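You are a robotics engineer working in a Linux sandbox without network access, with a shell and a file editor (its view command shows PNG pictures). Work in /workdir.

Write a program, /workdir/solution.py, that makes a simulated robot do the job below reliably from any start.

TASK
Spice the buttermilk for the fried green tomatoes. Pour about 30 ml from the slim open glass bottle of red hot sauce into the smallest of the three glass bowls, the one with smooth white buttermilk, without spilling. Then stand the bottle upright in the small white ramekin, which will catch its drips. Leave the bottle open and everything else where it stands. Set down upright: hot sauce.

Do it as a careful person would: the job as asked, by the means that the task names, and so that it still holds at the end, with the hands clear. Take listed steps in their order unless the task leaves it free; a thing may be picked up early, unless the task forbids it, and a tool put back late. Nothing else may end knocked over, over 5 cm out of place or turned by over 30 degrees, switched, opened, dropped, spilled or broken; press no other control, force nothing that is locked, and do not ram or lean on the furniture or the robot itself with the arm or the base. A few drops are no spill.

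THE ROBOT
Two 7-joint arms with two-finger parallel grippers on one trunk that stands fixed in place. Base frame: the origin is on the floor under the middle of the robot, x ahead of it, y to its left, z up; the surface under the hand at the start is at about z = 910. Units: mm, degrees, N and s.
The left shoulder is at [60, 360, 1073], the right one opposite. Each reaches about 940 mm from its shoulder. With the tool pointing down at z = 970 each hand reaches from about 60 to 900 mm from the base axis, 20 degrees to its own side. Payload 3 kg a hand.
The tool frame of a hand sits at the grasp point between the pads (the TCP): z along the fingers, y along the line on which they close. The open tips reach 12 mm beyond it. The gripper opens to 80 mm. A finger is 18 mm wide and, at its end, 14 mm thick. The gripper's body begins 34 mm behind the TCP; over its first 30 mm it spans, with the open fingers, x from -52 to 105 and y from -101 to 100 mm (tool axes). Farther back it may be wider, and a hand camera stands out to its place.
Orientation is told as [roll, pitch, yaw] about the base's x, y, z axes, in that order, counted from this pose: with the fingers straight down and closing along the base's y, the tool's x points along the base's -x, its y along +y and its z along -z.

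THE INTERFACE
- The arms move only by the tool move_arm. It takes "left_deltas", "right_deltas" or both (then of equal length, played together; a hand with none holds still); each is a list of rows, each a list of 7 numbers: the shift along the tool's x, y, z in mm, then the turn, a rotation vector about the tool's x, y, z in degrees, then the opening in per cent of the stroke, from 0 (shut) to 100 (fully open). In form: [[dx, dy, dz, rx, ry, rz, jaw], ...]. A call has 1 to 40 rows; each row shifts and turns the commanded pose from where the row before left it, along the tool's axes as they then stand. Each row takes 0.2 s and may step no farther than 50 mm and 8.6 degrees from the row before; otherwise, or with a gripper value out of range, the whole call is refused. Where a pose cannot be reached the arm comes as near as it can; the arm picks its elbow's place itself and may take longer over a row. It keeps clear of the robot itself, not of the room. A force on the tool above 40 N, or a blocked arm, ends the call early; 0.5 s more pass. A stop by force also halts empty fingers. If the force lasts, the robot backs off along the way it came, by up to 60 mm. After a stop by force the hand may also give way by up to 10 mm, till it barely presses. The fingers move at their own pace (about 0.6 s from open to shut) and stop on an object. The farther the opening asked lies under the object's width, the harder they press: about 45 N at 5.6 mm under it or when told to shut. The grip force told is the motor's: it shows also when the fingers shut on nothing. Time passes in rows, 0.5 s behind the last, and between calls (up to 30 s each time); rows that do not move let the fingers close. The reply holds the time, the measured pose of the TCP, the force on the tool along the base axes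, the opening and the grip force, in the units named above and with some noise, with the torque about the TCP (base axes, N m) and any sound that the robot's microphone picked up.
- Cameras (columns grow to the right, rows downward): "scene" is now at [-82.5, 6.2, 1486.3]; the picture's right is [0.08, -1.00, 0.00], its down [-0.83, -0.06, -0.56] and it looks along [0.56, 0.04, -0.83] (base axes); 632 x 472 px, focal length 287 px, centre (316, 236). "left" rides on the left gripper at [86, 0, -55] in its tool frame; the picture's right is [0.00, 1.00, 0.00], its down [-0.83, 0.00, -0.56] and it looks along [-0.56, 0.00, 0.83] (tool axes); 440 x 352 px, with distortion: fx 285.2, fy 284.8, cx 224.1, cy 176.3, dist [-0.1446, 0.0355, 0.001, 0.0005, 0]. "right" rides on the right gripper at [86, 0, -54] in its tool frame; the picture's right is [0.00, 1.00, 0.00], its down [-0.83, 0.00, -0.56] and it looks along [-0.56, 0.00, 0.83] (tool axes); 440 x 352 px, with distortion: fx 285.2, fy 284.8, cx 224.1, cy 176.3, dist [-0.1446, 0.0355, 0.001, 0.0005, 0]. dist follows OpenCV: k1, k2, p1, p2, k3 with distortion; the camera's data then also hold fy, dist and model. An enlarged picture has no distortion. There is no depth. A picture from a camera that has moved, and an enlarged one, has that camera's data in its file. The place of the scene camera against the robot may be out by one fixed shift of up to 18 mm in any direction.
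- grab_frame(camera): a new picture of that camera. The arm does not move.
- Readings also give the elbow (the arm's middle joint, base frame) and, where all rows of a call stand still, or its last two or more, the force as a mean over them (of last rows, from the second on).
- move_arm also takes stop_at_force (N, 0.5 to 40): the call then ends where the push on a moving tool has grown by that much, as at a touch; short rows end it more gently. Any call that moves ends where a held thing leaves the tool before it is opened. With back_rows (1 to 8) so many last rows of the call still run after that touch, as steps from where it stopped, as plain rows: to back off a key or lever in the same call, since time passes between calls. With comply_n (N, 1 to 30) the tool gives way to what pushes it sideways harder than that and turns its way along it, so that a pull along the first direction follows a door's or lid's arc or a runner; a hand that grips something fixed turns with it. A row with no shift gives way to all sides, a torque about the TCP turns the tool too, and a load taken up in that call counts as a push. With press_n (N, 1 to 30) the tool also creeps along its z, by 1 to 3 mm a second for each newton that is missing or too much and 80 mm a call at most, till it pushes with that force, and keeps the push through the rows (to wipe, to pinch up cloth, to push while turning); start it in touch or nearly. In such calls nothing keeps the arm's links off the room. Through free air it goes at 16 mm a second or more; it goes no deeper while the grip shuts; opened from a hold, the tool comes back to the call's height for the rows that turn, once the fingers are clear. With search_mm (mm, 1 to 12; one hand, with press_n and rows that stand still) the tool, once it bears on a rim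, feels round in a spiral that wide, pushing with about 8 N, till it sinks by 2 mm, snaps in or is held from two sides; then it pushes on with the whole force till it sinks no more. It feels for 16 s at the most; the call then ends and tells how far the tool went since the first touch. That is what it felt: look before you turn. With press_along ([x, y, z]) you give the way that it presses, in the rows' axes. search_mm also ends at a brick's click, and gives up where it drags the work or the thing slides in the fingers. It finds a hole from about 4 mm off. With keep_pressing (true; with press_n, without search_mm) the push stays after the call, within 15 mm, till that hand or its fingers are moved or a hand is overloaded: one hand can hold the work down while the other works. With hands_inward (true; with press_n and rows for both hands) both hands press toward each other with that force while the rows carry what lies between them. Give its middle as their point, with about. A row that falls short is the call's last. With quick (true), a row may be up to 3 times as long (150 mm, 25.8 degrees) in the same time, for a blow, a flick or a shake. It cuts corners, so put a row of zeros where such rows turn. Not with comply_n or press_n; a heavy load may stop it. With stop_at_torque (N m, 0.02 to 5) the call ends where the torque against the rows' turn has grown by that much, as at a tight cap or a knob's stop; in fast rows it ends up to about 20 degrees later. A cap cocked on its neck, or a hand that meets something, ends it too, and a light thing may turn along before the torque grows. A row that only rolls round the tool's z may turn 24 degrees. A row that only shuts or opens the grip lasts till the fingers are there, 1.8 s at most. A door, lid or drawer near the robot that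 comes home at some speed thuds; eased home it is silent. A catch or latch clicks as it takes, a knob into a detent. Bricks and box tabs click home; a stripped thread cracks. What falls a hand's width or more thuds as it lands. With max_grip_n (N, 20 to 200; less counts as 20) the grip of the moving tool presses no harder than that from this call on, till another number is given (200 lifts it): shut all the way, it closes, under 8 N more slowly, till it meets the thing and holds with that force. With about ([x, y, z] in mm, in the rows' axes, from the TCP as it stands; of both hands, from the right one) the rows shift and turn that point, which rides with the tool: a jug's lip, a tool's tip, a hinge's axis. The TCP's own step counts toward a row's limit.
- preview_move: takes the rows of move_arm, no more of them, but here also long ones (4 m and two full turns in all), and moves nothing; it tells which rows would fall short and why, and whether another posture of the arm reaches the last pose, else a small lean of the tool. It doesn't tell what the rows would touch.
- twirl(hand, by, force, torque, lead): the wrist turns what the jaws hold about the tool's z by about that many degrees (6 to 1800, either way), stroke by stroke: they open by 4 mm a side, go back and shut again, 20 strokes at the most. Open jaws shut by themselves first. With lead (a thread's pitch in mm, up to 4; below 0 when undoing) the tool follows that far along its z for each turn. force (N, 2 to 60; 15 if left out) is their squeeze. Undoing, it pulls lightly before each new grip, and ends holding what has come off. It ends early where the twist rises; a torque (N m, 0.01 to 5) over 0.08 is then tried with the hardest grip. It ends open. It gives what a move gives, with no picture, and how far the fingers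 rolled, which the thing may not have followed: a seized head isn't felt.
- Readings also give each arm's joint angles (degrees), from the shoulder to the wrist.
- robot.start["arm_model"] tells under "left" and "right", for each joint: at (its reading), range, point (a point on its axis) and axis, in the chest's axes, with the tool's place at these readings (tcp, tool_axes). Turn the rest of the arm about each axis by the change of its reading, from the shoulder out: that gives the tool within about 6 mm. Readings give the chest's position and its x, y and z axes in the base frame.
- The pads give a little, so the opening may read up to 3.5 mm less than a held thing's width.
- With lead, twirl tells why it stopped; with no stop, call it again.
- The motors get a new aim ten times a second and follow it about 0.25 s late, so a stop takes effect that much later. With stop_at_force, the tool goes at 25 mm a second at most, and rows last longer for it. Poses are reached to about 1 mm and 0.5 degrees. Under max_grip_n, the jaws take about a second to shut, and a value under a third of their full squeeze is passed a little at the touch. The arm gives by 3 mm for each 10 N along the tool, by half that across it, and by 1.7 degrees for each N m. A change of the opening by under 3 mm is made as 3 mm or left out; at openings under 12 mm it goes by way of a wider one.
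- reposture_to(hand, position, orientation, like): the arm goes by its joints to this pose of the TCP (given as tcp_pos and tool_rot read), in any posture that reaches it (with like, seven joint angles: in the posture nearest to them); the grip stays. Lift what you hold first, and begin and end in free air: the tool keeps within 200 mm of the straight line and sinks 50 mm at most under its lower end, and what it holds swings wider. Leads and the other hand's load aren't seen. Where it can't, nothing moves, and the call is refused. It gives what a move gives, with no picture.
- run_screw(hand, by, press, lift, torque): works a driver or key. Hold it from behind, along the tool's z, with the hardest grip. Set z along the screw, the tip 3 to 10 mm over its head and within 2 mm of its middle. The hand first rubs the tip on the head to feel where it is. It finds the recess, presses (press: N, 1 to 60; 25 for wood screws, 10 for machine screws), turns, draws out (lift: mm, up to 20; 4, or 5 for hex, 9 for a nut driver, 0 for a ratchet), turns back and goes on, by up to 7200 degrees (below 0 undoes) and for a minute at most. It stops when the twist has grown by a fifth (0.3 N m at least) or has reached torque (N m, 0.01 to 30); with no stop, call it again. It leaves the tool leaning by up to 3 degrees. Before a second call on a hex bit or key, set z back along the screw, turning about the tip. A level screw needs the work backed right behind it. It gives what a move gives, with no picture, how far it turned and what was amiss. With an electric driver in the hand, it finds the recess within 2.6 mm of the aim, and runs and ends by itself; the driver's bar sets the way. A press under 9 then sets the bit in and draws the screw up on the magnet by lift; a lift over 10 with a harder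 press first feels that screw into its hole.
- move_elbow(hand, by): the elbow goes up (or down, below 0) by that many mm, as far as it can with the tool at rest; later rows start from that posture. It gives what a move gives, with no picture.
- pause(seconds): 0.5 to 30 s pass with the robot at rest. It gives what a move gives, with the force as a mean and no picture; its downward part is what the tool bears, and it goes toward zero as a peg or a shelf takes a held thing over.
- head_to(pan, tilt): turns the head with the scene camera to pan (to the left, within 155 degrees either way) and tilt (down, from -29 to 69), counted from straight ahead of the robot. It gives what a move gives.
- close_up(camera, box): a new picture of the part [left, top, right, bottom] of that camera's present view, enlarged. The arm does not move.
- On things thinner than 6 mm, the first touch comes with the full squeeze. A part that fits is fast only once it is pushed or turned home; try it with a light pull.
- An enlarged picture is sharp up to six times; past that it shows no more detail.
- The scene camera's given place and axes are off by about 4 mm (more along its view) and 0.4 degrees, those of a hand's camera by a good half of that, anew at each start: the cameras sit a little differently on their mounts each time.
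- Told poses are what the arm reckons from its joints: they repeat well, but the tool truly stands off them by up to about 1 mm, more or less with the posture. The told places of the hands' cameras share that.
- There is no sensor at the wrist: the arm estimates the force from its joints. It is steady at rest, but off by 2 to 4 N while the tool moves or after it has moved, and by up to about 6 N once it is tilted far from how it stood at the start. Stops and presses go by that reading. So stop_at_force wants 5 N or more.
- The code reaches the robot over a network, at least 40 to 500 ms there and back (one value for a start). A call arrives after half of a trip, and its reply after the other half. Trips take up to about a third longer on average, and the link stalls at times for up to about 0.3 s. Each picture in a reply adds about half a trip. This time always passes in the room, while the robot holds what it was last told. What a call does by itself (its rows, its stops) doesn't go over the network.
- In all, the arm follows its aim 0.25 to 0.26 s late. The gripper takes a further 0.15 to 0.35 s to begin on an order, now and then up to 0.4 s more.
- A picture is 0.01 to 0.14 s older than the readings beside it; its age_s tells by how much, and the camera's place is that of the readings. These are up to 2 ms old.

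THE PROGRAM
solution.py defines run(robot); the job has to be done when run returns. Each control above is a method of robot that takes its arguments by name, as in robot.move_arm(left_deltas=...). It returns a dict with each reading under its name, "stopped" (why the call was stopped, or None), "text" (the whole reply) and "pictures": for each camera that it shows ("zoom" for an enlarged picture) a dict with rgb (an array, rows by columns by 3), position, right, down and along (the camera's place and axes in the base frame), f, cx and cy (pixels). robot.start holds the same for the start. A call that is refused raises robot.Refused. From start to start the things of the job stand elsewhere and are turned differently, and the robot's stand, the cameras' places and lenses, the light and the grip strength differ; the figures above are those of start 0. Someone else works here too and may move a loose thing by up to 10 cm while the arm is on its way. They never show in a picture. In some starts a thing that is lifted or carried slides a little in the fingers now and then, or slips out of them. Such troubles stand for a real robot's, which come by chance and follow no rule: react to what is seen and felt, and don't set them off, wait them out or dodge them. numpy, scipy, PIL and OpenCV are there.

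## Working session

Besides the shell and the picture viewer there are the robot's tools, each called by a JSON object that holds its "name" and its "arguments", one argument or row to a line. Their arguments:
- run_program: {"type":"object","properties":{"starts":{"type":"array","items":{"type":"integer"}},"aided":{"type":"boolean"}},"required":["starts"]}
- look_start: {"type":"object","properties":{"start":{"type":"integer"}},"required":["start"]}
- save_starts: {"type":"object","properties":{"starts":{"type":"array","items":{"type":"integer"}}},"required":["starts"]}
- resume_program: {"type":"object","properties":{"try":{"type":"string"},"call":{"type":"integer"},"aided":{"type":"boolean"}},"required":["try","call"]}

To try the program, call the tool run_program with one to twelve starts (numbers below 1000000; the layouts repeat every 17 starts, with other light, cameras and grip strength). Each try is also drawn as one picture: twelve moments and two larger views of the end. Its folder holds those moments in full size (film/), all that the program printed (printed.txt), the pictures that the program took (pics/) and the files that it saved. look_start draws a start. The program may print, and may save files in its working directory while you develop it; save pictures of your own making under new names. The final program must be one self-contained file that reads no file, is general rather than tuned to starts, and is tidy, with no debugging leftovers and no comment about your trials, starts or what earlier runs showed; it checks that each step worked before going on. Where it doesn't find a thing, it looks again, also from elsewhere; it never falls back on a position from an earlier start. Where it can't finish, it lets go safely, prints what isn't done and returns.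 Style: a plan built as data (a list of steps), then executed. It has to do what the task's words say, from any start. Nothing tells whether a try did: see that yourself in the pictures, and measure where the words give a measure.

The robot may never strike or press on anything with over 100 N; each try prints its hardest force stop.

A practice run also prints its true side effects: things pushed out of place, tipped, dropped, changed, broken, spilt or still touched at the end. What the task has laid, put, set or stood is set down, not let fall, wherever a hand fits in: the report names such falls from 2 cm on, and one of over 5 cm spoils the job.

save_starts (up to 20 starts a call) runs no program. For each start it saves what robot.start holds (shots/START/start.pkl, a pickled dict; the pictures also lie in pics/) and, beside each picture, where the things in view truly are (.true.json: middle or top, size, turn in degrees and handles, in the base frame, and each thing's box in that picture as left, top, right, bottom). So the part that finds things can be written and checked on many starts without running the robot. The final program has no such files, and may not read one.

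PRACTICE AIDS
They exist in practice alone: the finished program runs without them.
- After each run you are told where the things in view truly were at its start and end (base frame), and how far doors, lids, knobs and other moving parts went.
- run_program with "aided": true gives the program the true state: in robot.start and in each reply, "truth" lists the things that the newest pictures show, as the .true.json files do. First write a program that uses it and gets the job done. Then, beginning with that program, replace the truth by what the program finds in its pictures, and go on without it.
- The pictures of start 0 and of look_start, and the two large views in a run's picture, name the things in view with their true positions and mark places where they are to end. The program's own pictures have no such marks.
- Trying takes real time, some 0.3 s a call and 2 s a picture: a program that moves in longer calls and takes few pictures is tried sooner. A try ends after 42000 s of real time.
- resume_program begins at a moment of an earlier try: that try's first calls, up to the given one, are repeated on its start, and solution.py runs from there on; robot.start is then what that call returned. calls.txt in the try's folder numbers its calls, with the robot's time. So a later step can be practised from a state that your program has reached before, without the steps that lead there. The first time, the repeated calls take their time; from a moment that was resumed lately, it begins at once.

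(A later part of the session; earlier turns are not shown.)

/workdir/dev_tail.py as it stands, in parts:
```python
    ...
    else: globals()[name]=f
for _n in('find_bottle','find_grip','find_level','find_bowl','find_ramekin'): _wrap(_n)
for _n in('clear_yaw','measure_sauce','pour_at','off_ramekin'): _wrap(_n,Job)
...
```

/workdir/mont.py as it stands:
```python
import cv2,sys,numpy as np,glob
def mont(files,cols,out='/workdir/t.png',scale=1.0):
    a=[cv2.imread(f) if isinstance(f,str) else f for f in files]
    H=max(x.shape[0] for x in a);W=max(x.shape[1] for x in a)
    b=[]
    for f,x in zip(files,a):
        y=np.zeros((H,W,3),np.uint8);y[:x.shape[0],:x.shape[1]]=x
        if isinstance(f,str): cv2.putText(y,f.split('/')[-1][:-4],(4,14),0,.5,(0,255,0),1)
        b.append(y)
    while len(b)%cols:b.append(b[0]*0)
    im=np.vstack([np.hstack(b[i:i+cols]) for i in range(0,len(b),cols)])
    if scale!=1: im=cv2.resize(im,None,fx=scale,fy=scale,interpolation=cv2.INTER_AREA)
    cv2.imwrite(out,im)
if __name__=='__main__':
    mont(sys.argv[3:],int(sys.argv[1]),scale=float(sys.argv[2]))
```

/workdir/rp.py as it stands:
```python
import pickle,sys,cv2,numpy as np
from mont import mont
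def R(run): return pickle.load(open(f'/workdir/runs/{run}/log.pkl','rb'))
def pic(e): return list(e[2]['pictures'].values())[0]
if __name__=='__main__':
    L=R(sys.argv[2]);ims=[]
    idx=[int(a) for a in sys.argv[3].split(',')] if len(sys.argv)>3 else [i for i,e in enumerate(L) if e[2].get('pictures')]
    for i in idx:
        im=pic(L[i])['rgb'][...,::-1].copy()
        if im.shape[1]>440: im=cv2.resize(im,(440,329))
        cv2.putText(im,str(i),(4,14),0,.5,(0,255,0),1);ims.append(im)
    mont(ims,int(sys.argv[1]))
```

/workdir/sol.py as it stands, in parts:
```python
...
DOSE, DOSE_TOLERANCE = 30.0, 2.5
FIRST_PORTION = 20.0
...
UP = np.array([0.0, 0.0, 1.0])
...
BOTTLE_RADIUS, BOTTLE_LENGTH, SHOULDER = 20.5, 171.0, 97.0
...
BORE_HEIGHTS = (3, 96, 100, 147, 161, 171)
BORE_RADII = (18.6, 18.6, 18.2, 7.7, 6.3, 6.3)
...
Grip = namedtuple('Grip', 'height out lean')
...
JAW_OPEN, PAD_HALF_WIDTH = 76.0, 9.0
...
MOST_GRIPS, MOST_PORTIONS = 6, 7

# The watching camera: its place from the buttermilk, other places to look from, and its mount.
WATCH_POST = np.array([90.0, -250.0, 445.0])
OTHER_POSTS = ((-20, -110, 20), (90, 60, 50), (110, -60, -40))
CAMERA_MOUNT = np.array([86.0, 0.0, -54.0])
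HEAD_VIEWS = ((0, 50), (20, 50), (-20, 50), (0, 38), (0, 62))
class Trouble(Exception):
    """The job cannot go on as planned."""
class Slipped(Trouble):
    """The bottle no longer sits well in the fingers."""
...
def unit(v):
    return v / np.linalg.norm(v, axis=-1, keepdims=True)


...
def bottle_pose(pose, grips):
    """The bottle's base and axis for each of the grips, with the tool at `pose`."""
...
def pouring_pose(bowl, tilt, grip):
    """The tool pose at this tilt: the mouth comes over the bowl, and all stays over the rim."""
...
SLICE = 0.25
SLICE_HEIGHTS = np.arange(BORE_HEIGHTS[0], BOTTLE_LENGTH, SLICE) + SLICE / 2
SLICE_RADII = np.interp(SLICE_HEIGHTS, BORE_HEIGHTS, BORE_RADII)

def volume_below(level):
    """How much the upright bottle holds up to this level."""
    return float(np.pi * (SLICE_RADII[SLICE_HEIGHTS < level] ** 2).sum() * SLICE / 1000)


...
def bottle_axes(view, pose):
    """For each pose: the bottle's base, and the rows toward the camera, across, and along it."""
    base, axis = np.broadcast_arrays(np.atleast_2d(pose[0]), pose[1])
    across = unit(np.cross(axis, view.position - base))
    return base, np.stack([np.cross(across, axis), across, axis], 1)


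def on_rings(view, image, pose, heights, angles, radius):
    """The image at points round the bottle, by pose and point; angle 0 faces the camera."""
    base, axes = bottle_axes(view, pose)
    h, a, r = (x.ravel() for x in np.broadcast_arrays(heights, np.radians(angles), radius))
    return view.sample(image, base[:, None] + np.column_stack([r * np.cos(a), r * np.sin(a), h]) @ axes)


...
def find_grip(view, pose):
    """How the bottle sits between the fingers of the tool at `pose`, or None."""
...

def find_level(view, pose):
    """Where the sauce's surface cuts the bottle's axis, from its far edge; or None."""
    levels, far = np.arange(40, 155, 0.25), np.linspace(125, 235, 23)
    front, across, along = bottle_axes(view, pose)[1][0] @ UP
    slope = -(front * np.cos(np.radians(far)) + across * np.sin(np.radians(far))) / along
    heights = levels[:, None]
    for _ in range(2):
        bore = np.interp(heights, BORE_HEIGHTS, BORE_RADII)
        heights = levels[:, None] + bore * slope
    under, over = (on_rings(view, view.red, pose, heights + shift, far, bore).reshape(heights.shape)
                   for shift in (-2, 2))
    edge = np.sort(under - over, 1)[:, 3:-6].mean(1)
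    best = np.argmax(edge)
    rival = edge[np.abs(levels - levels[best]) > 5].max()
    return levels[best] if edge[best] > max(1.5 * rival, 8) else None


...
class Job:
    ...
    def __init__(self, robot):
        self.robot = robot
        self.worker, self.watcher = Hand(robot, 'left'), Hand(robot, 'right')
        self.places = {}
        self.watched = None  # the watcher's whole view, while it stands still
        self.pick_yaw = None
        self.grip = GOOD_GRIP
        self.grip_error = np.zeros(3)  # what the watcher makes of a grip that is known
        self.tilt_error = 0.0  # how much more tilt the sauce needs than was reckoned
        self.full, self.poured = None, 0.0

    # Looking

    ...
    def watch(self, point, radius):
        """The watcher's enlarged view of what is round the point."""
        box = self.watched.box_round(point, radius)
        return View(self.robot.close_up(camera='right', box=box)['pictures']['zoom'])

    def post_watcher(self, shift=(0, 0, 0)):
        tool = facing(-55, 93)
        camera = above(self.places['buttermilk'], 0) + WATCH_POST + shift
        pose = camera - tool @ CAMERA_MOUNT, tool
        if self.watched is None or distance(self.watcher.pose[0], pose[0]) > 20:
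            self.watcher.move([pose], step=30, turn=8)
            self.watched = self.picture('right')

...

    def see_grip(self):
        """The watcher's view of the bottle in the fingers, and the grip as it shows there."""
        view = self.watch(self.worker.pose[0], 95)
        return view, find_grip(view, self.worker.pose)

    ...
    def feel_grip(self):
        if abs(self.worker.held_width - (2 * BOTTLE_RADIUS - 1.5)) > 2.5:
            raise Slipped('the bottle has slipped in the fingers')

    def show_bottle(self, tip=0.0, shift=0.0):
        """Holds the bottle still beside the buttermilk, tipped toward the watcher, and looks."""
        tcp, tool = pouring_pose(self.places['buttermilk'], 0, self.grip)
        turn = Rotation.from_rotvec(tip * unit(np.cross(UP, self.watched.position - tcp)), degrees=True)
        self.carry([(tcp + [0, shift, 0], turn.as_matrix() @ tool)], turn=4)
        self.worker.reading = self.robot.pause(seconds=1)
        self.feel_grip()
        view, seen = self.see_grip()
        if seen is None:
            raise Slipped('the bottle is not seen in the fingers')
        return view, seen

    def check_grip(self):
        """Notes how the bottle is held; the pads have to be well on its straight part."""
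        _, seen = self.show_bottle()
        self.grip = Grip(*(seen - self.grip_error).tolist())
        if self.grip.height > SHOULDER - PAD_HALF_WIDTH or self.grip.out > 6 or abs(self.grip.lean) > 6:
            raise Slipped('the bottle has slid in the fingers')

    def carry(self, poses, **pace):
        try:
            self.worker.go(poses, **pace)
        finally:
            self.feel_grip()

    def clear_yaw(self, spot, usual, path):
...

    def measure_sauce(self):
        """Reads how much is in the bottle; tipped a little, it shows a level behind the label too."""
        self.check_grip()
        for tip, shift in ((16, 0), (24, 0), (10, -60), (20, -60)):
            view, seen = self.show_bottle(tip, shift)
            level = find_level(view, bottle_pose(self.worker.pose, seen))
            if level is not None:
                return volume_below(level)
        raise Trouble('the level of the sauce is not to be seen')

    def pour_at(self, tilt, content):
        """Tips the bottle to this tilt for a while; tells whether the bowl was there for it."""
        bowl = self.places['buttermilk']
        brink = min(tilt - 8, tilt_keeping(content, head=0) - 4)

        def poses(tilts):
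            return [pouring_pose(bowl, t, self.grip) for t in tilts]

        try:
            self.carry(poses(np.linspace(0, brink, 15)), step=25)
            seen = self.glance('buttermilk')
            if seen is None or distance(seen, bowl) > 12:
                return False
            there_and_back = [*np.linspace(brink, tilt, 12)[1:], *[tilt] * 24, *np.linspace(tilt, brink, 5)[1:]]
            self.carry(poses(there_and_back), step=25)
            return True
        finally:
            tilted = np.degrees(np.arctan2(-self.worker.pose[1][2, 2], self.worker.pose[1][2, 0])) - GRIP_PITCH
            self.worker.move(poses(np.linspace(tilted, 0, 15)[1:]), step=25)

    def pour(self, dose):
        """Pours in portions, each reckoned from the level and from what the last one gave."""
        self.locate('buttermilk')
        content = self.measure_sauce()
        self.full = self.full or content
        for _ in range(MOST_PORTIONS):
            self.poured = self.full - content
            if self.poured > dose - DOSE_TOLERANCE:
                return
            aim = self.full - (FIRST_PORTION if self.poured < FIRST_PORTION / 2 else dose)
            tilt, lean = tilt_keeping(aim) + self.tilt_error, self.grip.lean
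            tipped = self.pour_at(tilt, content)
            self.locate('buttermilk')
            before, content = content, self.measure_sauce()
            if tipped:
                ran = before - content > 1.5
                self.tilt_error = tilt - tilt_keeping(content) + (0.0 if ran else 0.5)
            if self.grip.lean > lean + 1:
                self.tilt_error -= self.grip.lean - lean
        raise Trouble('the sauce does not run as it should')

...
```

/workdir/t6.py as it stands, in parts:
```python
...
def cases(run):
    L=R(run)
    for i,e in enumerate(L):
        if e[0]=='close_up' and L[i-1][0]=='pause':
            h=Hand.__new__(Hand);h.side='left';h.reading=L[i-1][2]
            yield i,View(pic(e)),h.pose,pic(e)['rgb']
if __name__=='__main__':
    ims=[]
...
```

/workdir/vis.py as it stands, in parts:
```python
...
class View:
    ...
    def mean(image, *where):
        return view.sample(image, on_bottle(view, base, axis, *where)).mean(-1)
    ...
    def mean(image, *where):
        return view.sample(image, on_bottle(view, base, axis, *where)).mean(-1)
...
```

View /workdir/t.png

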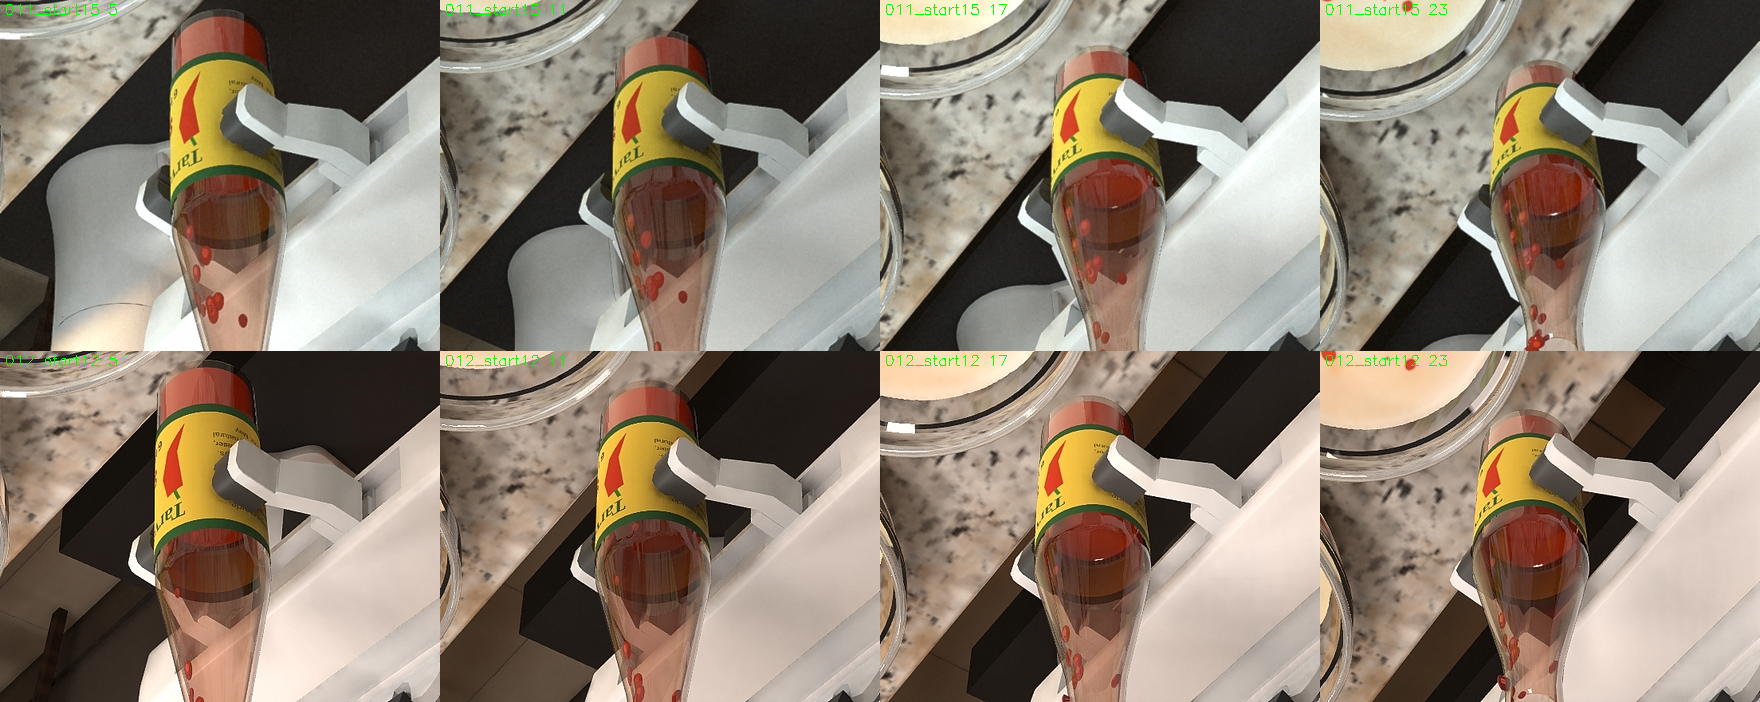

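```bash
cd /workdir && cat > t7.py <<'EOF'
import sys,cv2,numpy as np
from t6 import cases
from sol import *
def profile(view,pose,image,span=55,sh=2,trim=(3,-6)):
    levels, far = np.arange(40, 155, 0.25), np.linspace(180-span, 180+span, 23)
    front, across, along = bottle_axes(view, pose)[1][0] @ UP
    slope = -(front * np.cos(np.radians(far)) + across * np.sin(np.radians(far))) / along
    heights = levels[:, None]
    for _ in range(2):
        bore = np.interp(heights, BORE_HEIGHTS, BORE_RADII)
        heights = levels[:, None] + bore * slope
    under, over = (on_rings(view, image, pose, heights + shift, far, bore).reshape(heights.shape) for shift in (-sh, sh))
    return levels,np.sort(under - over, 1)[:, trim[0]:trim[1]].mean(1)
def rep(levels,edge):
    b=np.argmax(edge);m=np.abs(levels-levels[b])>5;r=np.argmax(np.where(m,edge,-99))
    return '%6.2f %5.1f | %5.1f %5.1f'%(levels[b],edge[b],levels[r],edge[r])
if __name__=='__main__':
  for run in sys.argv[1:]:
    for i,v,pose,rgb in cases(run):
        g=find_grip(v,pose)
        if g is None: print(run,i,None);continue
        bp=bottle_pose(pose,g)
        el=np.degrees(np.arcsin(unit(v.position-pose[0])@bp[1][0]))
        l=np.exp(v.light)-6
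        print(run,i,'el %.0f'%el,g.round(1),'  ',rep(*profile(v,bp,v.red)),'   ',rep(*profile(v,bp,l[...,0]-l[...,1],span=45,sh=2.5)))
EOF
python3 t7.py 011_start15 012_start12 010_start15 010_start12 010_start3 010_start6
```

```text
011_start15 3 el 40 [71.1 -4.  -1.2]     65.50  14.6 |  86.5   5.9      51.75  22.4 |  65.5  20.3
011_start15 5 el 40 [71.1 -4.  -1.2]     66.00  21.7 |  86.5   7.5     137.25  40.3 |  52.0  28.0
011_start15 9 el 47 [72.2 -3.6 -1.8]    121.00   5.7 |  67.5   5.7      41.25  16.3 | 122.0   7.1
011_start15 11 el 48 [71.9 -3.8 -1.5]     67.00   7.9 | 120.8   5.7     147.50  33.7 |  41.0  17.7
011_start15 15 el 55 [71.7 -3.1 -0.5]     65.00  17.0 | 114.5   8.3      64.50  22.0 |  87.0  11.4
011_start15 17 el 54 [71.9 -3.2 -1. ]     65.25  21.8 | 113.5   6.8     154.75  34.4 |  64.8  26.6
011_start15 21 el 60 [72.8 -4.  -1.5]     65.25  18.3 | 108.2   5.1      65.25  25.0 |  88.0   8.8
011_start15 23 el 60 [72.8 -3.6 -1.5]     66.00  26.6 | 108.8   4.5      65.75  34.4 |  88.0  10.6
012_start12 3 el 40 [66.4  3.4 -1.2]     63.50  11.4 | 145.2  11.3      51.75  29.8 |  64.8  16.9
012_start12 5 el 40 [66.8  3.2 -1.5]     64.75  18.8 |  85.2  10.0     136.50  57.6 |  52.2  35.8
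012_start12 9 el 47 [66.   3.6 -1.8]    143.00   6.9 |  86.0   6.8      40.75  23.8 |  86.0   9.1
012_start12 11 el 48 [66.2  3.4 -1.2]    143.25  11.4 |  64.5  10.7     144.00  52.4 |  40.8  29.5
012_start12 15 el 55 [64.2  3.8 -0.8]     63.75  24.3 |  86.2  10.2      63.50  32.0 |  86.2  15.2
012_start12 17 el 54 [64.4  3.8 -1.2]     64.00  32.3 |  86.2  12.7     148.75  46.1 |  63.5  38.7
012_start12 21 el 62 [63.3  4.   1.2]     63.00  23.8 |  87.0   9.6      63.25  31.4 |  87.2  14.0
012_start12 23 el 60 [64.1  4.  -1. ]     63.75  32.6 |  87.0  11.2      63.75  39.5 | 154.8  23.0
010_start15 27 el 40 [70.6 -3.6 -1.5]     90.00  76.8 |  82.5   0.7      90.25  81.4 |  51.5  21.5
010_start15 30 el 56 [72.2 -4.2 -1.2]     91.50  37.7 |  86.2   7.3      91.50  47.3 |  86.2   9.2
010_start15 38 el 40 [70.6 -3.6 -1.2]     78.25  29.8 |  86.2   7.1      77.75  33.6 |  51.8  21.0
010_start15 41 el 56 [71.1 -3.4 -1.2]     78.75  13.6 |  95.5   3.9      78.75  17.4 |  92.2   7.8
010_start15 49 el 40 [70.8 -3.8 -1.2]     65.25  12.4 | 126.0   5.9      51.50  20.5 |  65.2  16.8
010_start15 52 el 55 [70.9 -3.6 -1. ]     65.75  10.0 | 115.2   6.8      66.00  12.1 |  92.0   6.7
010_start15 55 el 65 [72.8 -3.4  0.5]     67.50   5.3 | 101.2   2.9      68.25   6.9 | 115.0   5.2
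010_start15 58 el 53 [72.  -4.1 -2. ]    115.25   9.0 |  93.5   4.8     115.75   7.0 |  91.2   6.1
010_start15 66 el 40 [71.1 -3.8 -1.2]     86.25   5.3 |  92.0   3.1      52.50  22.3 |  86.2  10.6
010_start15 69 el 55 [71.9 -3.6 -1.5]     92.25   2.7 |  84.0   1.1      92.25  10.2 | 130.0   3.7
010_start15 72 el 63 [72.3 -4.2 -0.8]    111.00   1.8 |  96.2   1.3     153.75  12.3 | 111.2   8.5
010_start15 75 el 53 [71.7 -4.  -2. ]     81.25   2.3 |  90.5   1.9      90.25   7.8 | 125.8   4.1
010_start15 78 el 62 [72.8 -4.1 -2.2]     93.00   2.5 |  65.5   2.1     151.50  11.0 |  93.2   8.4
010_start12 53 el 39 [88.9  2.1 -2. ]     89.50  62.4 |  80.8   3.8      88.50  56.2 |  49.8  12.8
010_start12 74 el 39 [66.9  3.2 -1.5]     88.75  84.4 | 100.8   1.0      88.00  85.0 |  52.5  30.5
010_start12 77 el 56 [65.4  3.2 -0.8]     89.25  37.7 |  84.0   8.9      89.00  44.4 |  83.8  12.2
010_start12 85 el 40 [66.6  3.2 -1. ]     76.25  30.5 | 150.8   8.8      75.75  34.2 |  52.2  29.3
010_start12 88 el 56 [64.6  2.9 -0.8]     76.25  11.1 |  91.2   6.8      75.75  13.9 |  91.2   9.1
010_start12 96 el 39 [66.9  3.1 -1.5]    145.25  10.3 |  64.5   8.1      52.50  29.2 |  65.5  10.6
010_start12 99 el 55 [65.9  3.1 -2.2]     66.25   5.8 |  91.5   5.3      91.25   8.4 |  67.0   7.8
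010_start12 102 el 63 [65.3  3.1 -1.5]    149.25   5.4 | 130.2   2.8     111.00  10.5 | 152.8   8.7
010_start12 105 el 52 [65.9  3.2 -2.5]    142.50   5.3 |  89.5   4.8      89.25   8.4 |  67.2   4.8
010_start12 108 el 62 [64.6  3.4 -2.2]    122.50   3.9 | 142.0   2.8     150.75   9.6 |  92.2   4.9
010_start3 25 el 39 [73.2 -5.5 -1.8]    128.25  76.0 | 108.5   5.4     128.00  57.4 |  52.2  23.8
010_start3 28 el 55 [76.  -5.9 -1.5]    129.75  48.3 | 124.5   4.0     129.25  43.9 | 124.0   5.3
010_start3 36 el 38 [73.4 -5.7 -1.8]    100.75  69.0 | 134.5   7.3     100.50  51.6 |  52.8  23.0
010_start3 39 el 55 [76.  -5.9 -1.8]    102.25  28.9 | 121.5   6.1     101.75  36.2 | 126.0   4.1
010_start3 47 el 39 [73.4 -5.5 -1.5]     90.00  56.7 |  97.2   3.6      89.75  57.6 |  52.5  23.1
010_start3 50 el 55 [76.6 -5.9 -1.8]     90.50  24.7 | 116.8   6.6      90.75  29.2 |  85.5   7.7
010_start3 53 el 39 [73.6 -5.7 -1.8]     90.25  57.2 |  95.5   1.8      89.75  57.6 |  52.5  21.6
010_start6 25 el 39 [70.9  1.3 -1.8]    132.75  81.2 | 114.5   7.8     132.75  55.3 |  52.0  25.3
010_start6 28 el 55 [71.1  1.3 -2. ]    132.75  46.9 | 127.5   3.2     132.00  39.5 | 154.8   9.7
010_start6 36 el 39 [70.4  1.3 -1.5]    103.50  64.5 | 117.8   2.6     102.75  48.8 |  52.0  23.7
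010_start6 39 el 54 [71.1  1.3 -2.2]    104.00  33.1 | 120.8   4.9     103.75  40.8 | 109.0   6.2
010_start6 47 el 39 [71.1  1.1 -1.8]     94.25  62.9 | 102.2   4.1      94.00  59.4 |  52.2  25.5
010_start6 50 el 54 [71.1  1.3 -2.2]     94.25  31.5 | 121.0   7.0      93.50  36.5 | 154.8   7.1
010_start6 53 el 39 [70.6  1.5 -1.5]     94.00  74.5 | 101.0   3.5      93.75  69.6 |  52.0  27.0
```

```bash
cd /workdir && cp sol.py sol_v10.py && python3 - <<'EOF'
s=open('sol.py').read()
def rep(a,b):
    global s
    assert s.count(a)==1,(s.count(a),a)
    s=s.replace(a,b)
rep('''# The watching camera: its place from the buttermilk, other places to look from, and its mount.
WATCH_POST = np.array([90.0, -250.0, 445.0])
OTHER_POSTS = ((-20, -110, 20), (90, 60, 50), (110, -60, -40))
''','''# The watching camera: its place from the buttermilk, shifts to other places to look from,
# shifts to places steep enough to see the sauce behind the label, and its mount.
WATCH_POST = np.array([90.0, -250.0, 445.0])
OTHER_POSTS = ((-20, -110, 20), (90, 60, 50), (110, -60, -40))
STEEP_POSTS = ((-105, 130, 0), (-80, 100, 0), (-125, 85, 0), (-65, 145, 0), (-120, 150, 0), (0, 0, 0))
''')
rep('''def volume_below(level):
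    """How much the upright bottle holds up to this level."""
    return float(np.pi * (SLICE_RADII[SLICE_HEIGHTS < level] ** 2).sum() * SLICE / 1000)
''','''def volume_below(level):
    """How much the upright bottle holds up to this level."""
    return np.interp(level, SLICE_HEIGHTS + SLICE / 2, np.cumsum(np.pi * SLICE_RADII ** 2) * SLICE / 1000)
''')
rep('''def find_level(view, pose):
    """Where the sauce's surface cuts the bottle's axis, from its far edge; or None."""
    levels, far = np.arange(40, 155, 0.25), np.linspace(125, 235, 23)
''','''def find_content(view, pose, most):
    """How much sauce there is, `most` at the most, by the far edge of its surface; or None."""
    levels, far = np.arange(30, 155, 0.25), np.linspace(125, 235, 23)
    levels = levels[volume_below(levels) < most]
''')
rep('''    rival = edge[np.abs(levels - levels[best]) > 5].max()
    return levels[best] if edge[best] > max(1.5 * rival, 8) else None
''','''    rival = edge[np.abs(levels - levels[best]) > 5].max(initial=0)
    return float(volume_below(levels[best])) if edge[best] > max(1.5 * rival, 8) else None
''')
rep('''        self.full, self.poured = None, 0.0

''','''        self.contents = []  # each reading of how much sauce is in the bottle

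    @property
    def poured(self):
        return self.contents[0] - self.contents[-1] if self.contents else 0.0

''')
rep('''    def see_grip(self):
        """The watcher's view of the bottle in the fingers, and the grip as it shows there."""
        view = self.watch(self.worker.pose[0], 95)
''','''    def see_grip(self, radius=95):
        """The watcher's view of the bottle in the fingers, and the grip as it shows there."""
        view = self.watch(self.worker.pose[0], radius)
''')
a=s.index("    def show_bottle(");b=s.index("    def carry(")
s=s[:a]+'''    def check_grip(self):
        """Holds the bottle still beside the buttermilk; the pads have to be on its straight part."""
        self.carry([pouring_pose(self.places['buttermilk'], 0, self.grip)], turn=4)
        self.worker.reading = self.robot.pause(seconds=1)
        self.feel_grip()
        _, seen = self.see_grip()
        if seen is None:
            raise Slipped('the bottle is not seen in the fingers')
        self.grip = Grip(*(seen - self.grip_error).tolist())
        if self.grip.height > SHOULDER - PAD_HALF_WIDTH or self.grip.out > 6 or abs(self.grip.lean) > 6:
            raise Slipped('the bottle has slid in the fingers')

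'''+s[b:]
a=s.index("    def measure_sauce(");b=s.index("    def pour_at(")
s=s[:a]+'''    def measure_sauce(self):
        """Reads how much is in the bottle, from one place after another till two readings agree."""
        self.check_grip()
        most = self.contents[-1] + 5 if self.contents else np.inf
        readings = []
        try:
            for shift in STEEP_POSTS:
                self.post_watcher(shift)
                view, seen = self.see_grip(radius=70)
                new = None if seen is None else find_content(view, bottle_pose(self.worker.pose, seen), most)
                if new is None:
                    continue
                for old in readings:
                    if abs(new - old) < 2.5:
                        self.contents.append((new + old) / 2)
                        return self.contents[-1]
                readings.append(new)
        finally:
            self.post_watcher()
        self.check_grip()
        raise Trouble('the level of the sauce is not to be seen')

'''+s[b:]
rep('''        self.full = self.full or content
        for _ in range(MOST_PORTIONS):
            self.poured = self.full - content
            if self.poured > dose - DOSE_TOLERANCE:
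                return
            aim = self.full - (FIRST_PORTION if self.poured < FIRST_PORTION / 2 else dose)
''','''        for _ in range(MOST_PORTIONS):
            if self.poured > dose - DOSE_TOLERANCE:
                return
            aim = self.contents[0] - (FIRST_PORTION if self.poured < FIRST_PORTION / 2 else dose)
''')
open('sol.py','w').write(s)
d=open('dev_tail.py').read().replace("'find_level'","'find_content'")
open('dev_tail.py','w').write(d)
EOF
python3 -c "import sol;print(sol.volume_below(65.0),sol.volume_below(132.75))"; cat sol.py dev_tail.py > solution.py
```

```text
67.3856544550278 127.54885460467182
```

{"name": "run_program", "arguments": {
  "starts": [101,102,103,104,105,106]
}}

```text
start 101: the program ran to its end; ended at 108 s after 81 calls; force stops 0; side effects: none; picture: runs/013_start101/film.png
truly, at the start (base frame, mm): hot sauce bottle middle [282.0, 175.0, 995.0], turned 128.0 degrees; buttermilk bowl middle [378.0, 71.0, 949.0], turned 90.0 degrees; sauce bowl middle [288.0, -104.0, 933.0], turned -167.0 degrees; dial thermometer middle [307.0, 559.0, 1029.0], turned -11.0 degrees; crumb bowl middle [379.0, 266.0, 956.0], turned 90.0 degrees; flour bowl middle [490.0, -150.0, 963.0], turned 90.0 degrees; green tomato slice middle [544.0, 290.0, 920.0], turned 90.0 degrees; green tomato slice middle [534.0, 215.0, 921.0], turned 137.0 degrees; green tomato slice middle [537.0, 143.0, 920.0], turned -176.0 degrees; glass lid middle [380.0, 637.0, 1093.0], turned 71.0 degrees; green tomato slice middle [547.0, 57.0, 920.0], turned -129.0 degrees; teaspoon middle [665.0, -70.0, 917.0], turned 176.0 degrees; green tomato slice middle [650.0, 291.0, 920.0], turned -82.0 degrees; baking tray middle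 [609.0, 176.0, 922.0], turned 88.0 degrees; paper towel middle [609.0, 177.0, 914.0], its own corners [[716.0, -2.0, 915.0], [726.0, 350.0, 914.0], [502.0, 356.0, 914.0], [492.0, 4.0, 914.0]], 100% lying open; green tomato slice middle [657.0, 206.0, 920.0], turned -35.0 degrees
truly, at the end (base frame, mm): hot sauce bottle middle [293.0, -107.0, 1003.0], turned 96.0 degrees; buttermilk bowl middle [378.0, 71.0, 949.0], turned 90.0 degrees; sauce bowl middle [288.0, -104.0, 933.0], turned -167.0 degrees; hot sauce cap middle [280.0, -210.0, 917.0], turned 90.0 degrees; salt jar cap middle [292.0, -305.0, 969.0], turned 102.0 degrees; salt jar middle [292.0, -305.0, 942.0], turned 102.0 degrees; flour bowl middle [490.0, -150.0, 963.0], turned 90.0 degrees; green tomato slice middle [547.0, 57.0, 920.0], turned -129.0 degrees
Done: about 30 ml poured, and the bottle stands in the ramekin.

start 102: the program ran to its end; ended at 102 s after 81 calls; force stops 0; side effects: none; picture: runs/013_start102/film.png
truly, at the start (base frame, mm): hot sauce bottle middle [332.0, 125.0, 995.0], turned 128.0 degrees; buttermilk bowl middle [428.0, 21.0, 949.0], turned 90.0 degrees; sauce bowl middle [343.0, -153.0, 933.0], turned 134.0 degrees; flour bowl middle [540.0, -200.0, 963.0], turned 90.0 degrees; salt jar cap middle [342.0, -355.0, 969.0], turned 102.0 degrees; salt jar middle [342.0, -355.0, 942.0], turned 102.0 degrees; hot sauce cap middle [330.0, -260.0, 917.0], turned 90.0 degrees; dial thermometer middle [357.0, 509.0, 1029.0], turned -10.0 degrees; whisk middle [600.0, -375.0, 937.0], turned -180.0 degrees; glass lid middle [430.0, 587.0, 1093.0], turned 71.0 degrees; green tomato slice middle [594.0, 241.0, 920.0], turned 90.0 degrees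; crumb bowl middle [429.0, 216.0, 956.0], turned 90.0 degrees; green tomato slice middle [700.0, 241.0, 920.0], turned -82.0 degrees; green tomato slice middle [584.0, 165.0, 921.0], turned 137.0 degrees; teaspoon middle [715.0, -120.0, 917.0], turned 176.0 degrees; dredging fork middle [745.0, -250.0, 921.0], turned 94.0 degrees
truly, at the end (base frame, mm): hot sauce bottle middle [343.0, -153.0, 1003.0], turned 96.0 degrees; buttermilk bowl middle [428.0, 21.0, 949.0], turned 90.0 degrees; sauce bowl middle [343.0, -153.0, 933.0], turned 134.0 degrees; hot sauce cap middle [330.0, -260.0, 917.0], turned 90.0 degrees; salt jar cap middle [342.0, -355.0, 969.0], turned 102.0 degrees; salt jar middle [342.0, -355.0, 942.0], turned 102.0 degrees; flour bowl middle [540.0, -200.0, 963.0], turned 90.0 degrees; green tomato slice middle [597.0, 8.0, 920.0], turned -129.0 degrees; teaspoon middle [715.0, -120.0, 917.0], turned 176.0 degrees
Done: about 30 ml poured, and the bottle stands in the ramekin.

start 103: the program ran to its end; ended at 130 s after 81 calls; force stops 0; side effects: none; picture: runs/013_start103/film.png
truly, at the start (base frame, mm): hot sauce bottle middle [382.0, 175.0, 995.0], turned 128.0 degrees; buttermilk bowl middle [478.0, 71.0, 949.0], turned 90.0 degrees; sauce bowl middle [409.0, -84.0, 933.0], turned -91.0 degrees; dial thermometer middle [407.0, 559.0, 1029.0], turned -11.0 degrees; crumb bowl middle [479.0, 266.0, 956.0], turned 90.0 degrees; glass lid middle [480.0, 637.0, 1093.0], turned 71.0 degrees; flour bowl middle [590.0, -150.0, 963.0], turned 90.0 degrees; salt jar cap middle [392.0, -305.0, 969.0], turned 102.0 degrees; green tomato slice middle [644.0, 290.0, 920.0], turned 90.0 degrees; green tomato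 slice middle [634.0, 215.0, 921.0], turned 137.0 degrees; green tomato slice middle [637.0, 143.0, 920.0], turned -176.0 degrees; electric skillet middle [482.0, 631.0, 992.0], turned 90.0 degrees; salt jar middle [392.0, -305.0, 942.0], turned 102.0 degrees; hot sauce cap middle [380.0, -210.0, 917.0], turned 90.0 degrees; baking tray middle [709.0, 176.0, 922.0], turned 88.0 degrees; paper towel middle [709.0, 177.0, 914.0], its own corners [[816.0, -2.0, 915.0], [826.0, 350.0, 914.0], [602.0, 356.0, 914.0], [592.0, 4.0, 914.0]], 100% lying open
truly, at the end (base frame, mm): hot sauce bottle middle [412.0, -85.0, 1003.0], turned 102.0 degrees; buttermilk bowl middle [478.0, 71.0, 949.0], turned 90.0 degrees; sauce bowl middle [411.0, -84.0, 933.0], turned -91.0 degrees; hot sauce cap middle [380.0, -210.0, 917.0], turned 90.0 degrees; salt jar cap middle [392.0, -305.0, 969.0], turned 102.0 degrees; salt jar middle [392.0, -305.0, 942.0], turned 102.0 degrees; flour bowl middle [590.0, -150.0, 963.0], turned 90.0 degrees; green tomato slice middle [647.0, 57.0, 920.0], turned -129.0 degrees; crumb bowl middle [479.0, 266.0, 956.0], turned 90.0 degrees
Done: about 29 ml poured, and the bottle stands in the ramekin.

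start 104: the program ran to its end; ended at 125 s after 81 calls; force stops 0; side effects: none; picture: runs/013_start104/film.png
truly, at the start (base frame, mm): hot sauce bottle middle [282.0, 175.0, 995.0], turned 128.0 degrees; buttermilk bowl middle [378.0, 71.0, 949.0], turned 90.0 degrees; sauce bowl middle [285.0, -94.0, 933.0], turned 94.0 degrees; flour bowl middle [490.0, -150.0, 963.0], turned 90.0 degrees; green tomato slice middle [544.0, 290.0, 920.0], turned 90.0 degrees; green tomato slice middle [650.0, 291.0, 920.0], turned -82.0 degrees; green tomato slice middle [534.0, 215.0, 921.0], turned 137.0 degrees; dial thermometer middle [307.0, 559.0, 1029.0], turned -11.0 degrees; teaspoon middle [665.0, -70.0, 917.0], turned 176.0 degrees; salt jar cap middle [292.0, -305.0, 969.0], turned 102.0 degrees; green tomato slice middle [657.0, 206.0, 920.0], turned -35.0 degrees; green tomato slice middle [547.0, 57.0, 920.0], turned -129.0 degrees; glass lid middle [380.0, 637.0, 1093.0], turned 71.0 degrees; crumb bowl middle [379.0, 266.0, 956.0], turned 90.0 degrees; baking tray middle [609.0, 176.0, 922.0], turned 88.0 degrees; hot sauce cap middle [280.0, -210.0, 917.0], turned 90.0 degrees
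truly, at the end (base frame, mm): hot sauce bottle middle [287.0, -95.0, 1003.0], turned 96.0 degrees; buttermilk bowl middle [378.0, 71.0, 949.0], turned 90.0 degrees; sauce bowl middle [285.0, -94.0, 933.0], turned 94.0 degrees; hot sauce cap middle [280.0, -210.0, 917.0], turned 90.0 degrees; salt jar cap middle [292.0, -305.0, 969.0], turned 102.0 degrees; salt jar middle [292.0, -305.0, 942.0], turned 102.0 degrees; flour bowl middle [490.0, -150.0, 963.0], turned 90.0 degrees; green tomato slice middle [547.0, 57.0, 920.0], turned -129.0 degrees
Done: about 29 ml poured, and the bottle stands in the ramekin.

start 105: the program ran to its end; ended at 138 s after 97 calls; force stops 0; side effects: none; picture: runs/013_start105/film.png
truly, at the start (base frame, mm): hot sauce bottle middle [332.0, 125.0, 995.0], turned 128.0 degrees; buttermilk bowl middle [428.0, 21.0, 949.0], turned 90.0 degrees; sauce bowl middle [327.0, -144.0, 933.0], turned 145.0 degrees; green tomato slice middle [584.0, 165.0, 921.0], turned 137.0 degrees; crumb bowl middle [429.0, 216.0, 956.0], turned 90.0 degrees; green tomato slice middle [594.0, 241.0, 920.0], turned 90.0 degrees; green tomato slice middle [587.0, 93.0, 920.0], turned -176.0 degrees; baking tray middle [659.0, 126.0, 922.0], turned 88.0 degrees; paper towel middle [659.0, 127.0, 914.0], its own corners [[766.0, -52.0, 915.0], [776.0, 300.0, 914.0], [552.0, 306.0, 914.0], [542.0, -46.0, 914.0]], 100% lying open; green tomato slice middle [707.0, 156.0, 920.0], turned -35.0 degrees; green tomato slice middle [700.0, 241.0, 920.0], turned -82.0 degrees; green tomato slice middle [696.0, 76.0, 920.0], turned 12.0 degrees; green tomato slice middle [597.0, 8.0, 920.0], turned -129.0 degrees; flour bowl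 middle [540.0, -200.0, 963.0], turned 90.0 degrees; dial thermometer middle [357.0, 509.0, 1029.0], turned -10.0 degrees; green tomato slice middle [706.0, -3.0, 920.0], turned 59.0 degrees
truly, at the end (base frame, mm): hot sauce bottle middle [325.0, -143.0, 1003.0], turned 96.0 degrees; buttermilk bowl middle [428.0, 21.0, 949.0], turned 90.0 degrees; sauce bowl middle [327.0, -144.0, 933.0], turned 145.0 degrees; hot sauce cap middle [330.0, -260.0, 917.0], turned 90.0 degrees; salt jar cap middle [342.0, -355.0, 969.0], turned 102.0 degrees; salt jar middle [342.0, -355.0, 942.0], turned 102.0 degrees; flour bowl middle [540.0, -200.0, 963.0], turned 90.0 degrees; green tomato slice middle [597.0, 8.0, 920.0], turned -129.0 degrees
Done: about 31 ml poured, and the bottle stands in the ramekin.

start 106: the program ran to its end; ended at 104 s after 81 calls; force stops 0; side effects: none; picture: runs/013_start106/film.png
truly, at the start (base frame, mm): hot sauce bottle middle [382.0, 75.0, 995.0], turned 128.0 degrees; buttermilk bowl middle [478.0, -29.0, 949.0], turned 90.0 degrees; sauce bowl middle [405.0, -226.0, 933.0], turned -81.0 degrees; salt jar cap middle [392.0, -405.0, 969.0], turned 102.0 degrees; flour bowl middle [590.0, -250.0, 963.0], turned 90.0 degrees; salt jar middle [392.0, -405.0, 942.0], turned 102.0 degrees; dial thermometer middle [407.0, 459.0, 1029.0], turned -11.0 degrees; hot sauce cap middle [380.0, -310.0, 917.0], turned 90.0 degrees; crumb bowl middle [479.0, 166.0, 956.0], turned 90.0 degrees; whisk middle [650.0, -425.0, 937.0], turned 180.0 degrees; green tomato slice middle [634.0, 115.0, 921.0], turned 137.0 degrees; green tomato slice middle [644.0, 190.0, 920.0], turned 90.0 degrees; green tomato slice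 middle [637.0, 43.0, 920.0], turned -176.0 degrees; glass lid middle [480.0, 537.0, 1093.0], turned 71.0 degrees; teaspoon middle [765.0, -170.0, 917.0], turned 176.0 degrees
truly, at the end (base frame, mm): hot sauce bottle middle [405.0, -226.0, 1003.0], turned 96.0 degrees; buttermilk bowl middle [478.0, -29.0, 949.0], turned 90.0 degrees; sauce bowl middle [405.0, -226.0, 933.0], turned -81.0 degrees; hot sauce cap middle [380.0, -310.0, 917.0], turned 90.0 degrees; salt jar cap middle [392.0, -405.0, 969.0], turned 102.0 degrees; salt jar middle [392.0, -405.0, 942.0], turned 102.0 degrees; flour bowl middle [590.0, -250.0, 963.0], turned 90.0 degrees; green tomato slice middle [647.0, -43.0, 920.0], turned -129.0 degrees; teaspoon middle [765.0, -170.0, 917.0], turned 176.0 degrees
Done: about 32 ml poured, and the bottle stands in the ramekin.
```

```bash
cd /workdir && cat > summ.sh <<'EOF'
for r in "$@"; do echo "== $r"; grep -E "measure|pour_at|find_content|off_ram|None|clear_yaw" runs/$r/log.txt | sed -E 's/([0-9]+\.[0-9])[0-9]+/\1/g; s/ +/ /g; s/\[\] -> //; s/find_content/c/; s/measure_sauce/M/' | tr '\n' ';' | cut -c1-900; echo; done
EOF
bash summ.sh 013_start101 013_start102 013_start103 013_start104 013_start105 013_start106
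```

```text
== 013_start101
 clear_yaw [20] -> 20; c [inf] -> 106.6; c [inf] -> 106.6; M 106.6 [75.4 -2.9 -1.2] terr 0.0; pour_at [85.7, 106.6] -> True; c [111.6] -> 91.2; c [111.6] -> 91.0; M 91.1 [75.2 -2.4 -1.2] terr 0.0; pour_at [87.5, 91.1] -> True; c [96.1] -> 77.1; c [96.1] -> 76.8; M 77.0 [74.7 -2.6 -1. ] terr 0.5; clear_yaw [-12] -> -12; off_ramekin [70.0] -> [ 1.8 -2. ]; off_ramekin [8.0] -> [-2.8 1.5]; off_ramekin [8.0] -> [-3.5 3.5];

== 013_start102
 clear_yaw [20] -> 20; c [inf] -> 113.9; c [inf] -> 114.1; M 114.0 [69.8 -2.4 -1.2] terr 0.0; pour_at [84.8, 114.0] -> True; c [119.0] -> 97.8; c [119.0] -> 97.8; M 97.8 [70.4 -2.2 -0.8] terr 0.0; pour_at [86.5, 97.8] -> True; c [102.8] -> 83.9; c [102.8] -> 85.0; M 84.5 [70.1 -2.2 -1. ] terr 0.4; clear_yaw [-12] -> -12; off_ramekin [70.0] -> [-1.5 -2.5]; off_ramekin [8.0] -> [-0.2 0.5]; off_ramekin [8.0] -> [1. 0.];

== 013_start103
 clear_yaw [20] -> 20; c [inf] -> 113.9; c [inf] -> 114.9; M 114.4 [70.6 -0.3 -1.2] terr 0.0; pour_at [84.8, 114.4] -> True; c [119.4] -> 94.0; c [119.4] -> 95.6; M 94.8 [70.9 -0.7 -1. ] terr 0.0; pour_at [86.1, 94.8] -> True; c [99.8] -> 84.5; c [99.8] -> 85.5; M 85.0 [71. -0.4 -0.8] terr 0.0; clear_yaw [-12] -> -6; off_ramekin [70.0] -> [ 7. -4.2]; off_ramekin [8.0] -> [0. 0.2]; off_ramekin [8.0] -> [0.8 0.8];

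== 013_start104
 clear_yaw [20] -> 20; c [inf] -> 99.1; c [inf] -> 98.6; M 98.9 [72.8 -2.1 -0.8] terr 0.0; pour_at [86.7, 98.9] -> True; c [103.9] -> 88.3; c [103.9] -> 88.3; M 88.3 [72.4 -2.1 -1. ] terr 0.0; pour_at [88.9, 88.3] -> True; c [93.3] -> 70.3; c [93.3] -> 70.3; M 70.3 [73. -2.5 -0.8] terr 1.1; clear_yaw [-12] -> -12; off_ramekin [70.0] -> [ 2.8 -1.8]; off_ramekin [8.0] -> [-0.8 1.8]; off_ramekin [8.0] -> [-0.5 0.2];

== 013_start105
 clear_yaw [20] -> 20; c [inf] -> 104.5; c [inf] -> 103.7; M 104.1 [70.6 -2.5 -1.5] terr 0.0; pour_at [86.0, 104.1] -> True; c [109.1] -> 88.0; c [109.1] -> 87.4; M 87.7 [70.8 -2.5 -1.5] terr 0.0; pour_at [87.7, 87.7] -> True; c [92.7] -> 77.4; c [92.7] -> 77.7; M 77.5 [70.2 -2.2 -1.5] terr 0.4; pour_at [88.1, 77.5] -> True; c [82.5] -> 73.6; c [82.5] -> 73.3; M 73.4 [71. -2.7 -1.5] terr 0.8; clear_yaw [-12] -> -12; off_ramekin [70.0] -> [4.2 0. ]; off_ramekin [8.0] -> [ 2.2 -1.5]; off_ramekin [8.0] -> [ 3.8 -0.5];

== 013_start106
 clear_yaw [20] -> 20; c [inf] -> 123.5; c [inf] -> 122.8; M 123.2 [72.8 -3.1 -2.8] terr 0.0; pour_at [83.6, 123.2] -> True; c [128.2] -> 110.4; c [128.2] -> 108.5; M 109.5 [72.6 -2.9 -2.8] terr 0.0; pour_at [85.9, 109.5] -> True; c [114.5] -> 91.8; c [114.5] -> 91.5; M 91.7 [72.4 -2.6 -2.5] terr 0.9; clear_yaw [-12] -> -12; off_ramekin [70.0] -> [-0.8 2.5]; off_ramekin [8.0] -> [-1.2 0.2]; off_ramekin [8.0] -> [1.2 0.8];
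```

View /workdir/runs/013_start103/film.png

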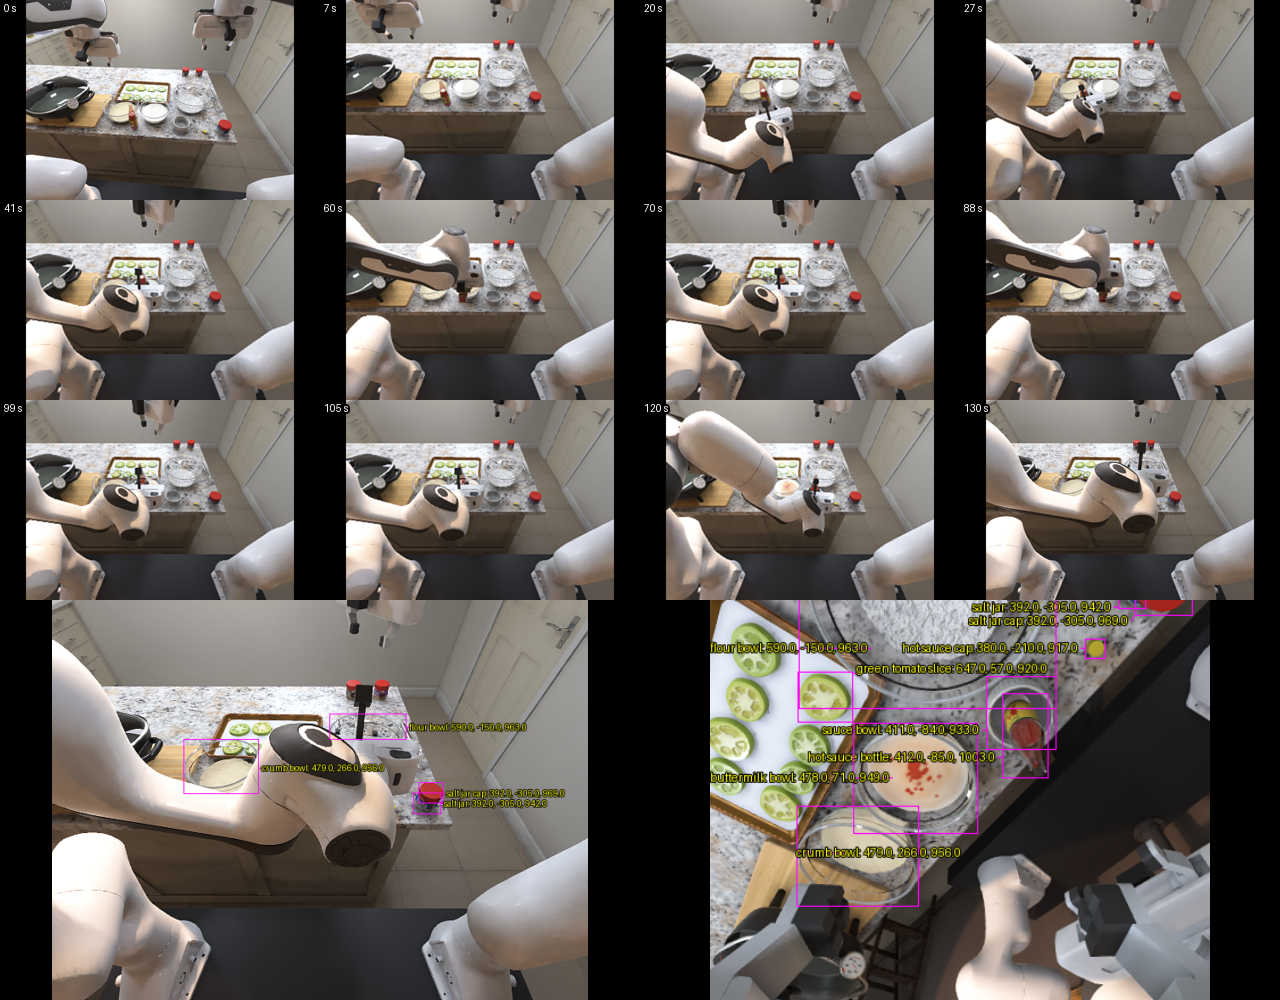

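```bash
cd /workdir && tail -32 runs/013_start103/log.txt | cut -c1-200; python3 rp.py 3 013_start103 67,70,74,78,80 2>&1 | tail -1
```

```text
     find_grip [] -> [67.4 -4.8 -0.2]
     find_content [99.82900566453527] -> 85.59064981182979
64 move_arm 103.6 right 5 [517.2, -106.7, 1306.0] [0.0, -3.2, 125.0] w 80.0 0.0 F [0.4, 0.3, -0.6] 
65 grab_frame {'camera': 'right'}
     measure_sauce [] -> 85.04721711461181 [71.  -0.4 -0.8] terr 0.05
66 move_arm 105.2 left 1 [368.9, 71.6, 1083.0] [0.9, 79.9, -179.0] w 38.9 41.0 F [-0.1, -0.5, -1.0] 
67 pause 107.0 left 0 [369.2, 71.8, 1082.9] [0.9, 79.9, -178.9] w 38.9 41.2 F [-0.3, -0.3, -1.1] 
68 close_up {'camera': 'right', 'box': [156, 173, 318, 303]}
     find_grip [] -> [70.4 -5.4 -0.8]
69 close_up {'camera': 'right', 'box': [191, 41, 356, 174]}
     find_ramekin [] -> [409.2 -81. ]
70 preview_move every row is in reach
     clear_yaw [-12] -> -6
71 move_arm 112.2 left 14 [408.5, -81.0, 1050.4] [-0.3, 79.7, 173.6] w 38.9 40.8 F [-0.8, -1.4, -1.0] 
72 close_up {'camera': 'right', 'box': [187, 50, 374, 200]}
     find_ramekin [] -> [410.2 -83. ]
     find_bottle [70.0] -> [403.2 -78.8]
     off_ramekin [70.0] -> [ 7.  -4.2]
73 move_arm 113.8 left 1 [416.7, -85.4, 1050.6] [0.2, 79.2, 174.1] w 38.9 40.9 F [-0.8, -1.9, -2.9] 
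74 move_arm 120.1 left 31 [417.3, -85.7, 989.1] [0.4, 79.2, 174.2] w 38.9 40.4 F [-0.3, 0.2, 0.9] stopped in row 27 (left hand): the force on the tool changed by as much as was asked; the commanded po
75 move_arm 121.6 left 7 [417.3, -85.7, 989.1] [0.3, 79.2, 174.2] w 38.9 40.2 F [-0.5, -0.1, 1.3] stopped in row 3 (left hand): the force on the tool changed by as much as was asked; the commanded pos
76 close_up {'camera': 'right', 'box': [192, 41, 355, 171]}
     find_ramekin [] -> [411.  -82.2]
     find_bottle [8.0] -> [411.  -82.5]
     off_ramekin [8.0] -> [0.  0.2]
77 move_arm 124.0 left 3 [417.2, -85.7, 989.1] [0.2, 79.2, 174.1] w 60.9 0.1 F [-0.8, 0.0, 1.6] 
78 move_arm 126.2 left 6 [348.0, -77.9, 988.9] [0.4, 79.3, 174.2] w 60.9 0.0 F [-0.3, -1.3, 0.1] 
79 move_arm 129.3 left 11 [338.9, -76.9, 1189.6] [0.1, 79.2, 174.0] w 60.9 0.0 F [-1.3, -1.1, 0.9] 
80 close_up {'camera': 'right', 'box': [192, 41, 355, 171]}
     find_ramekin [] -> [411.  -81.5]
     find_bottle [8.0] -> [410.2 -82.2]
     off_ramekin [8.0] -> [0.8 0.8]
IndexError: list index out of range
```

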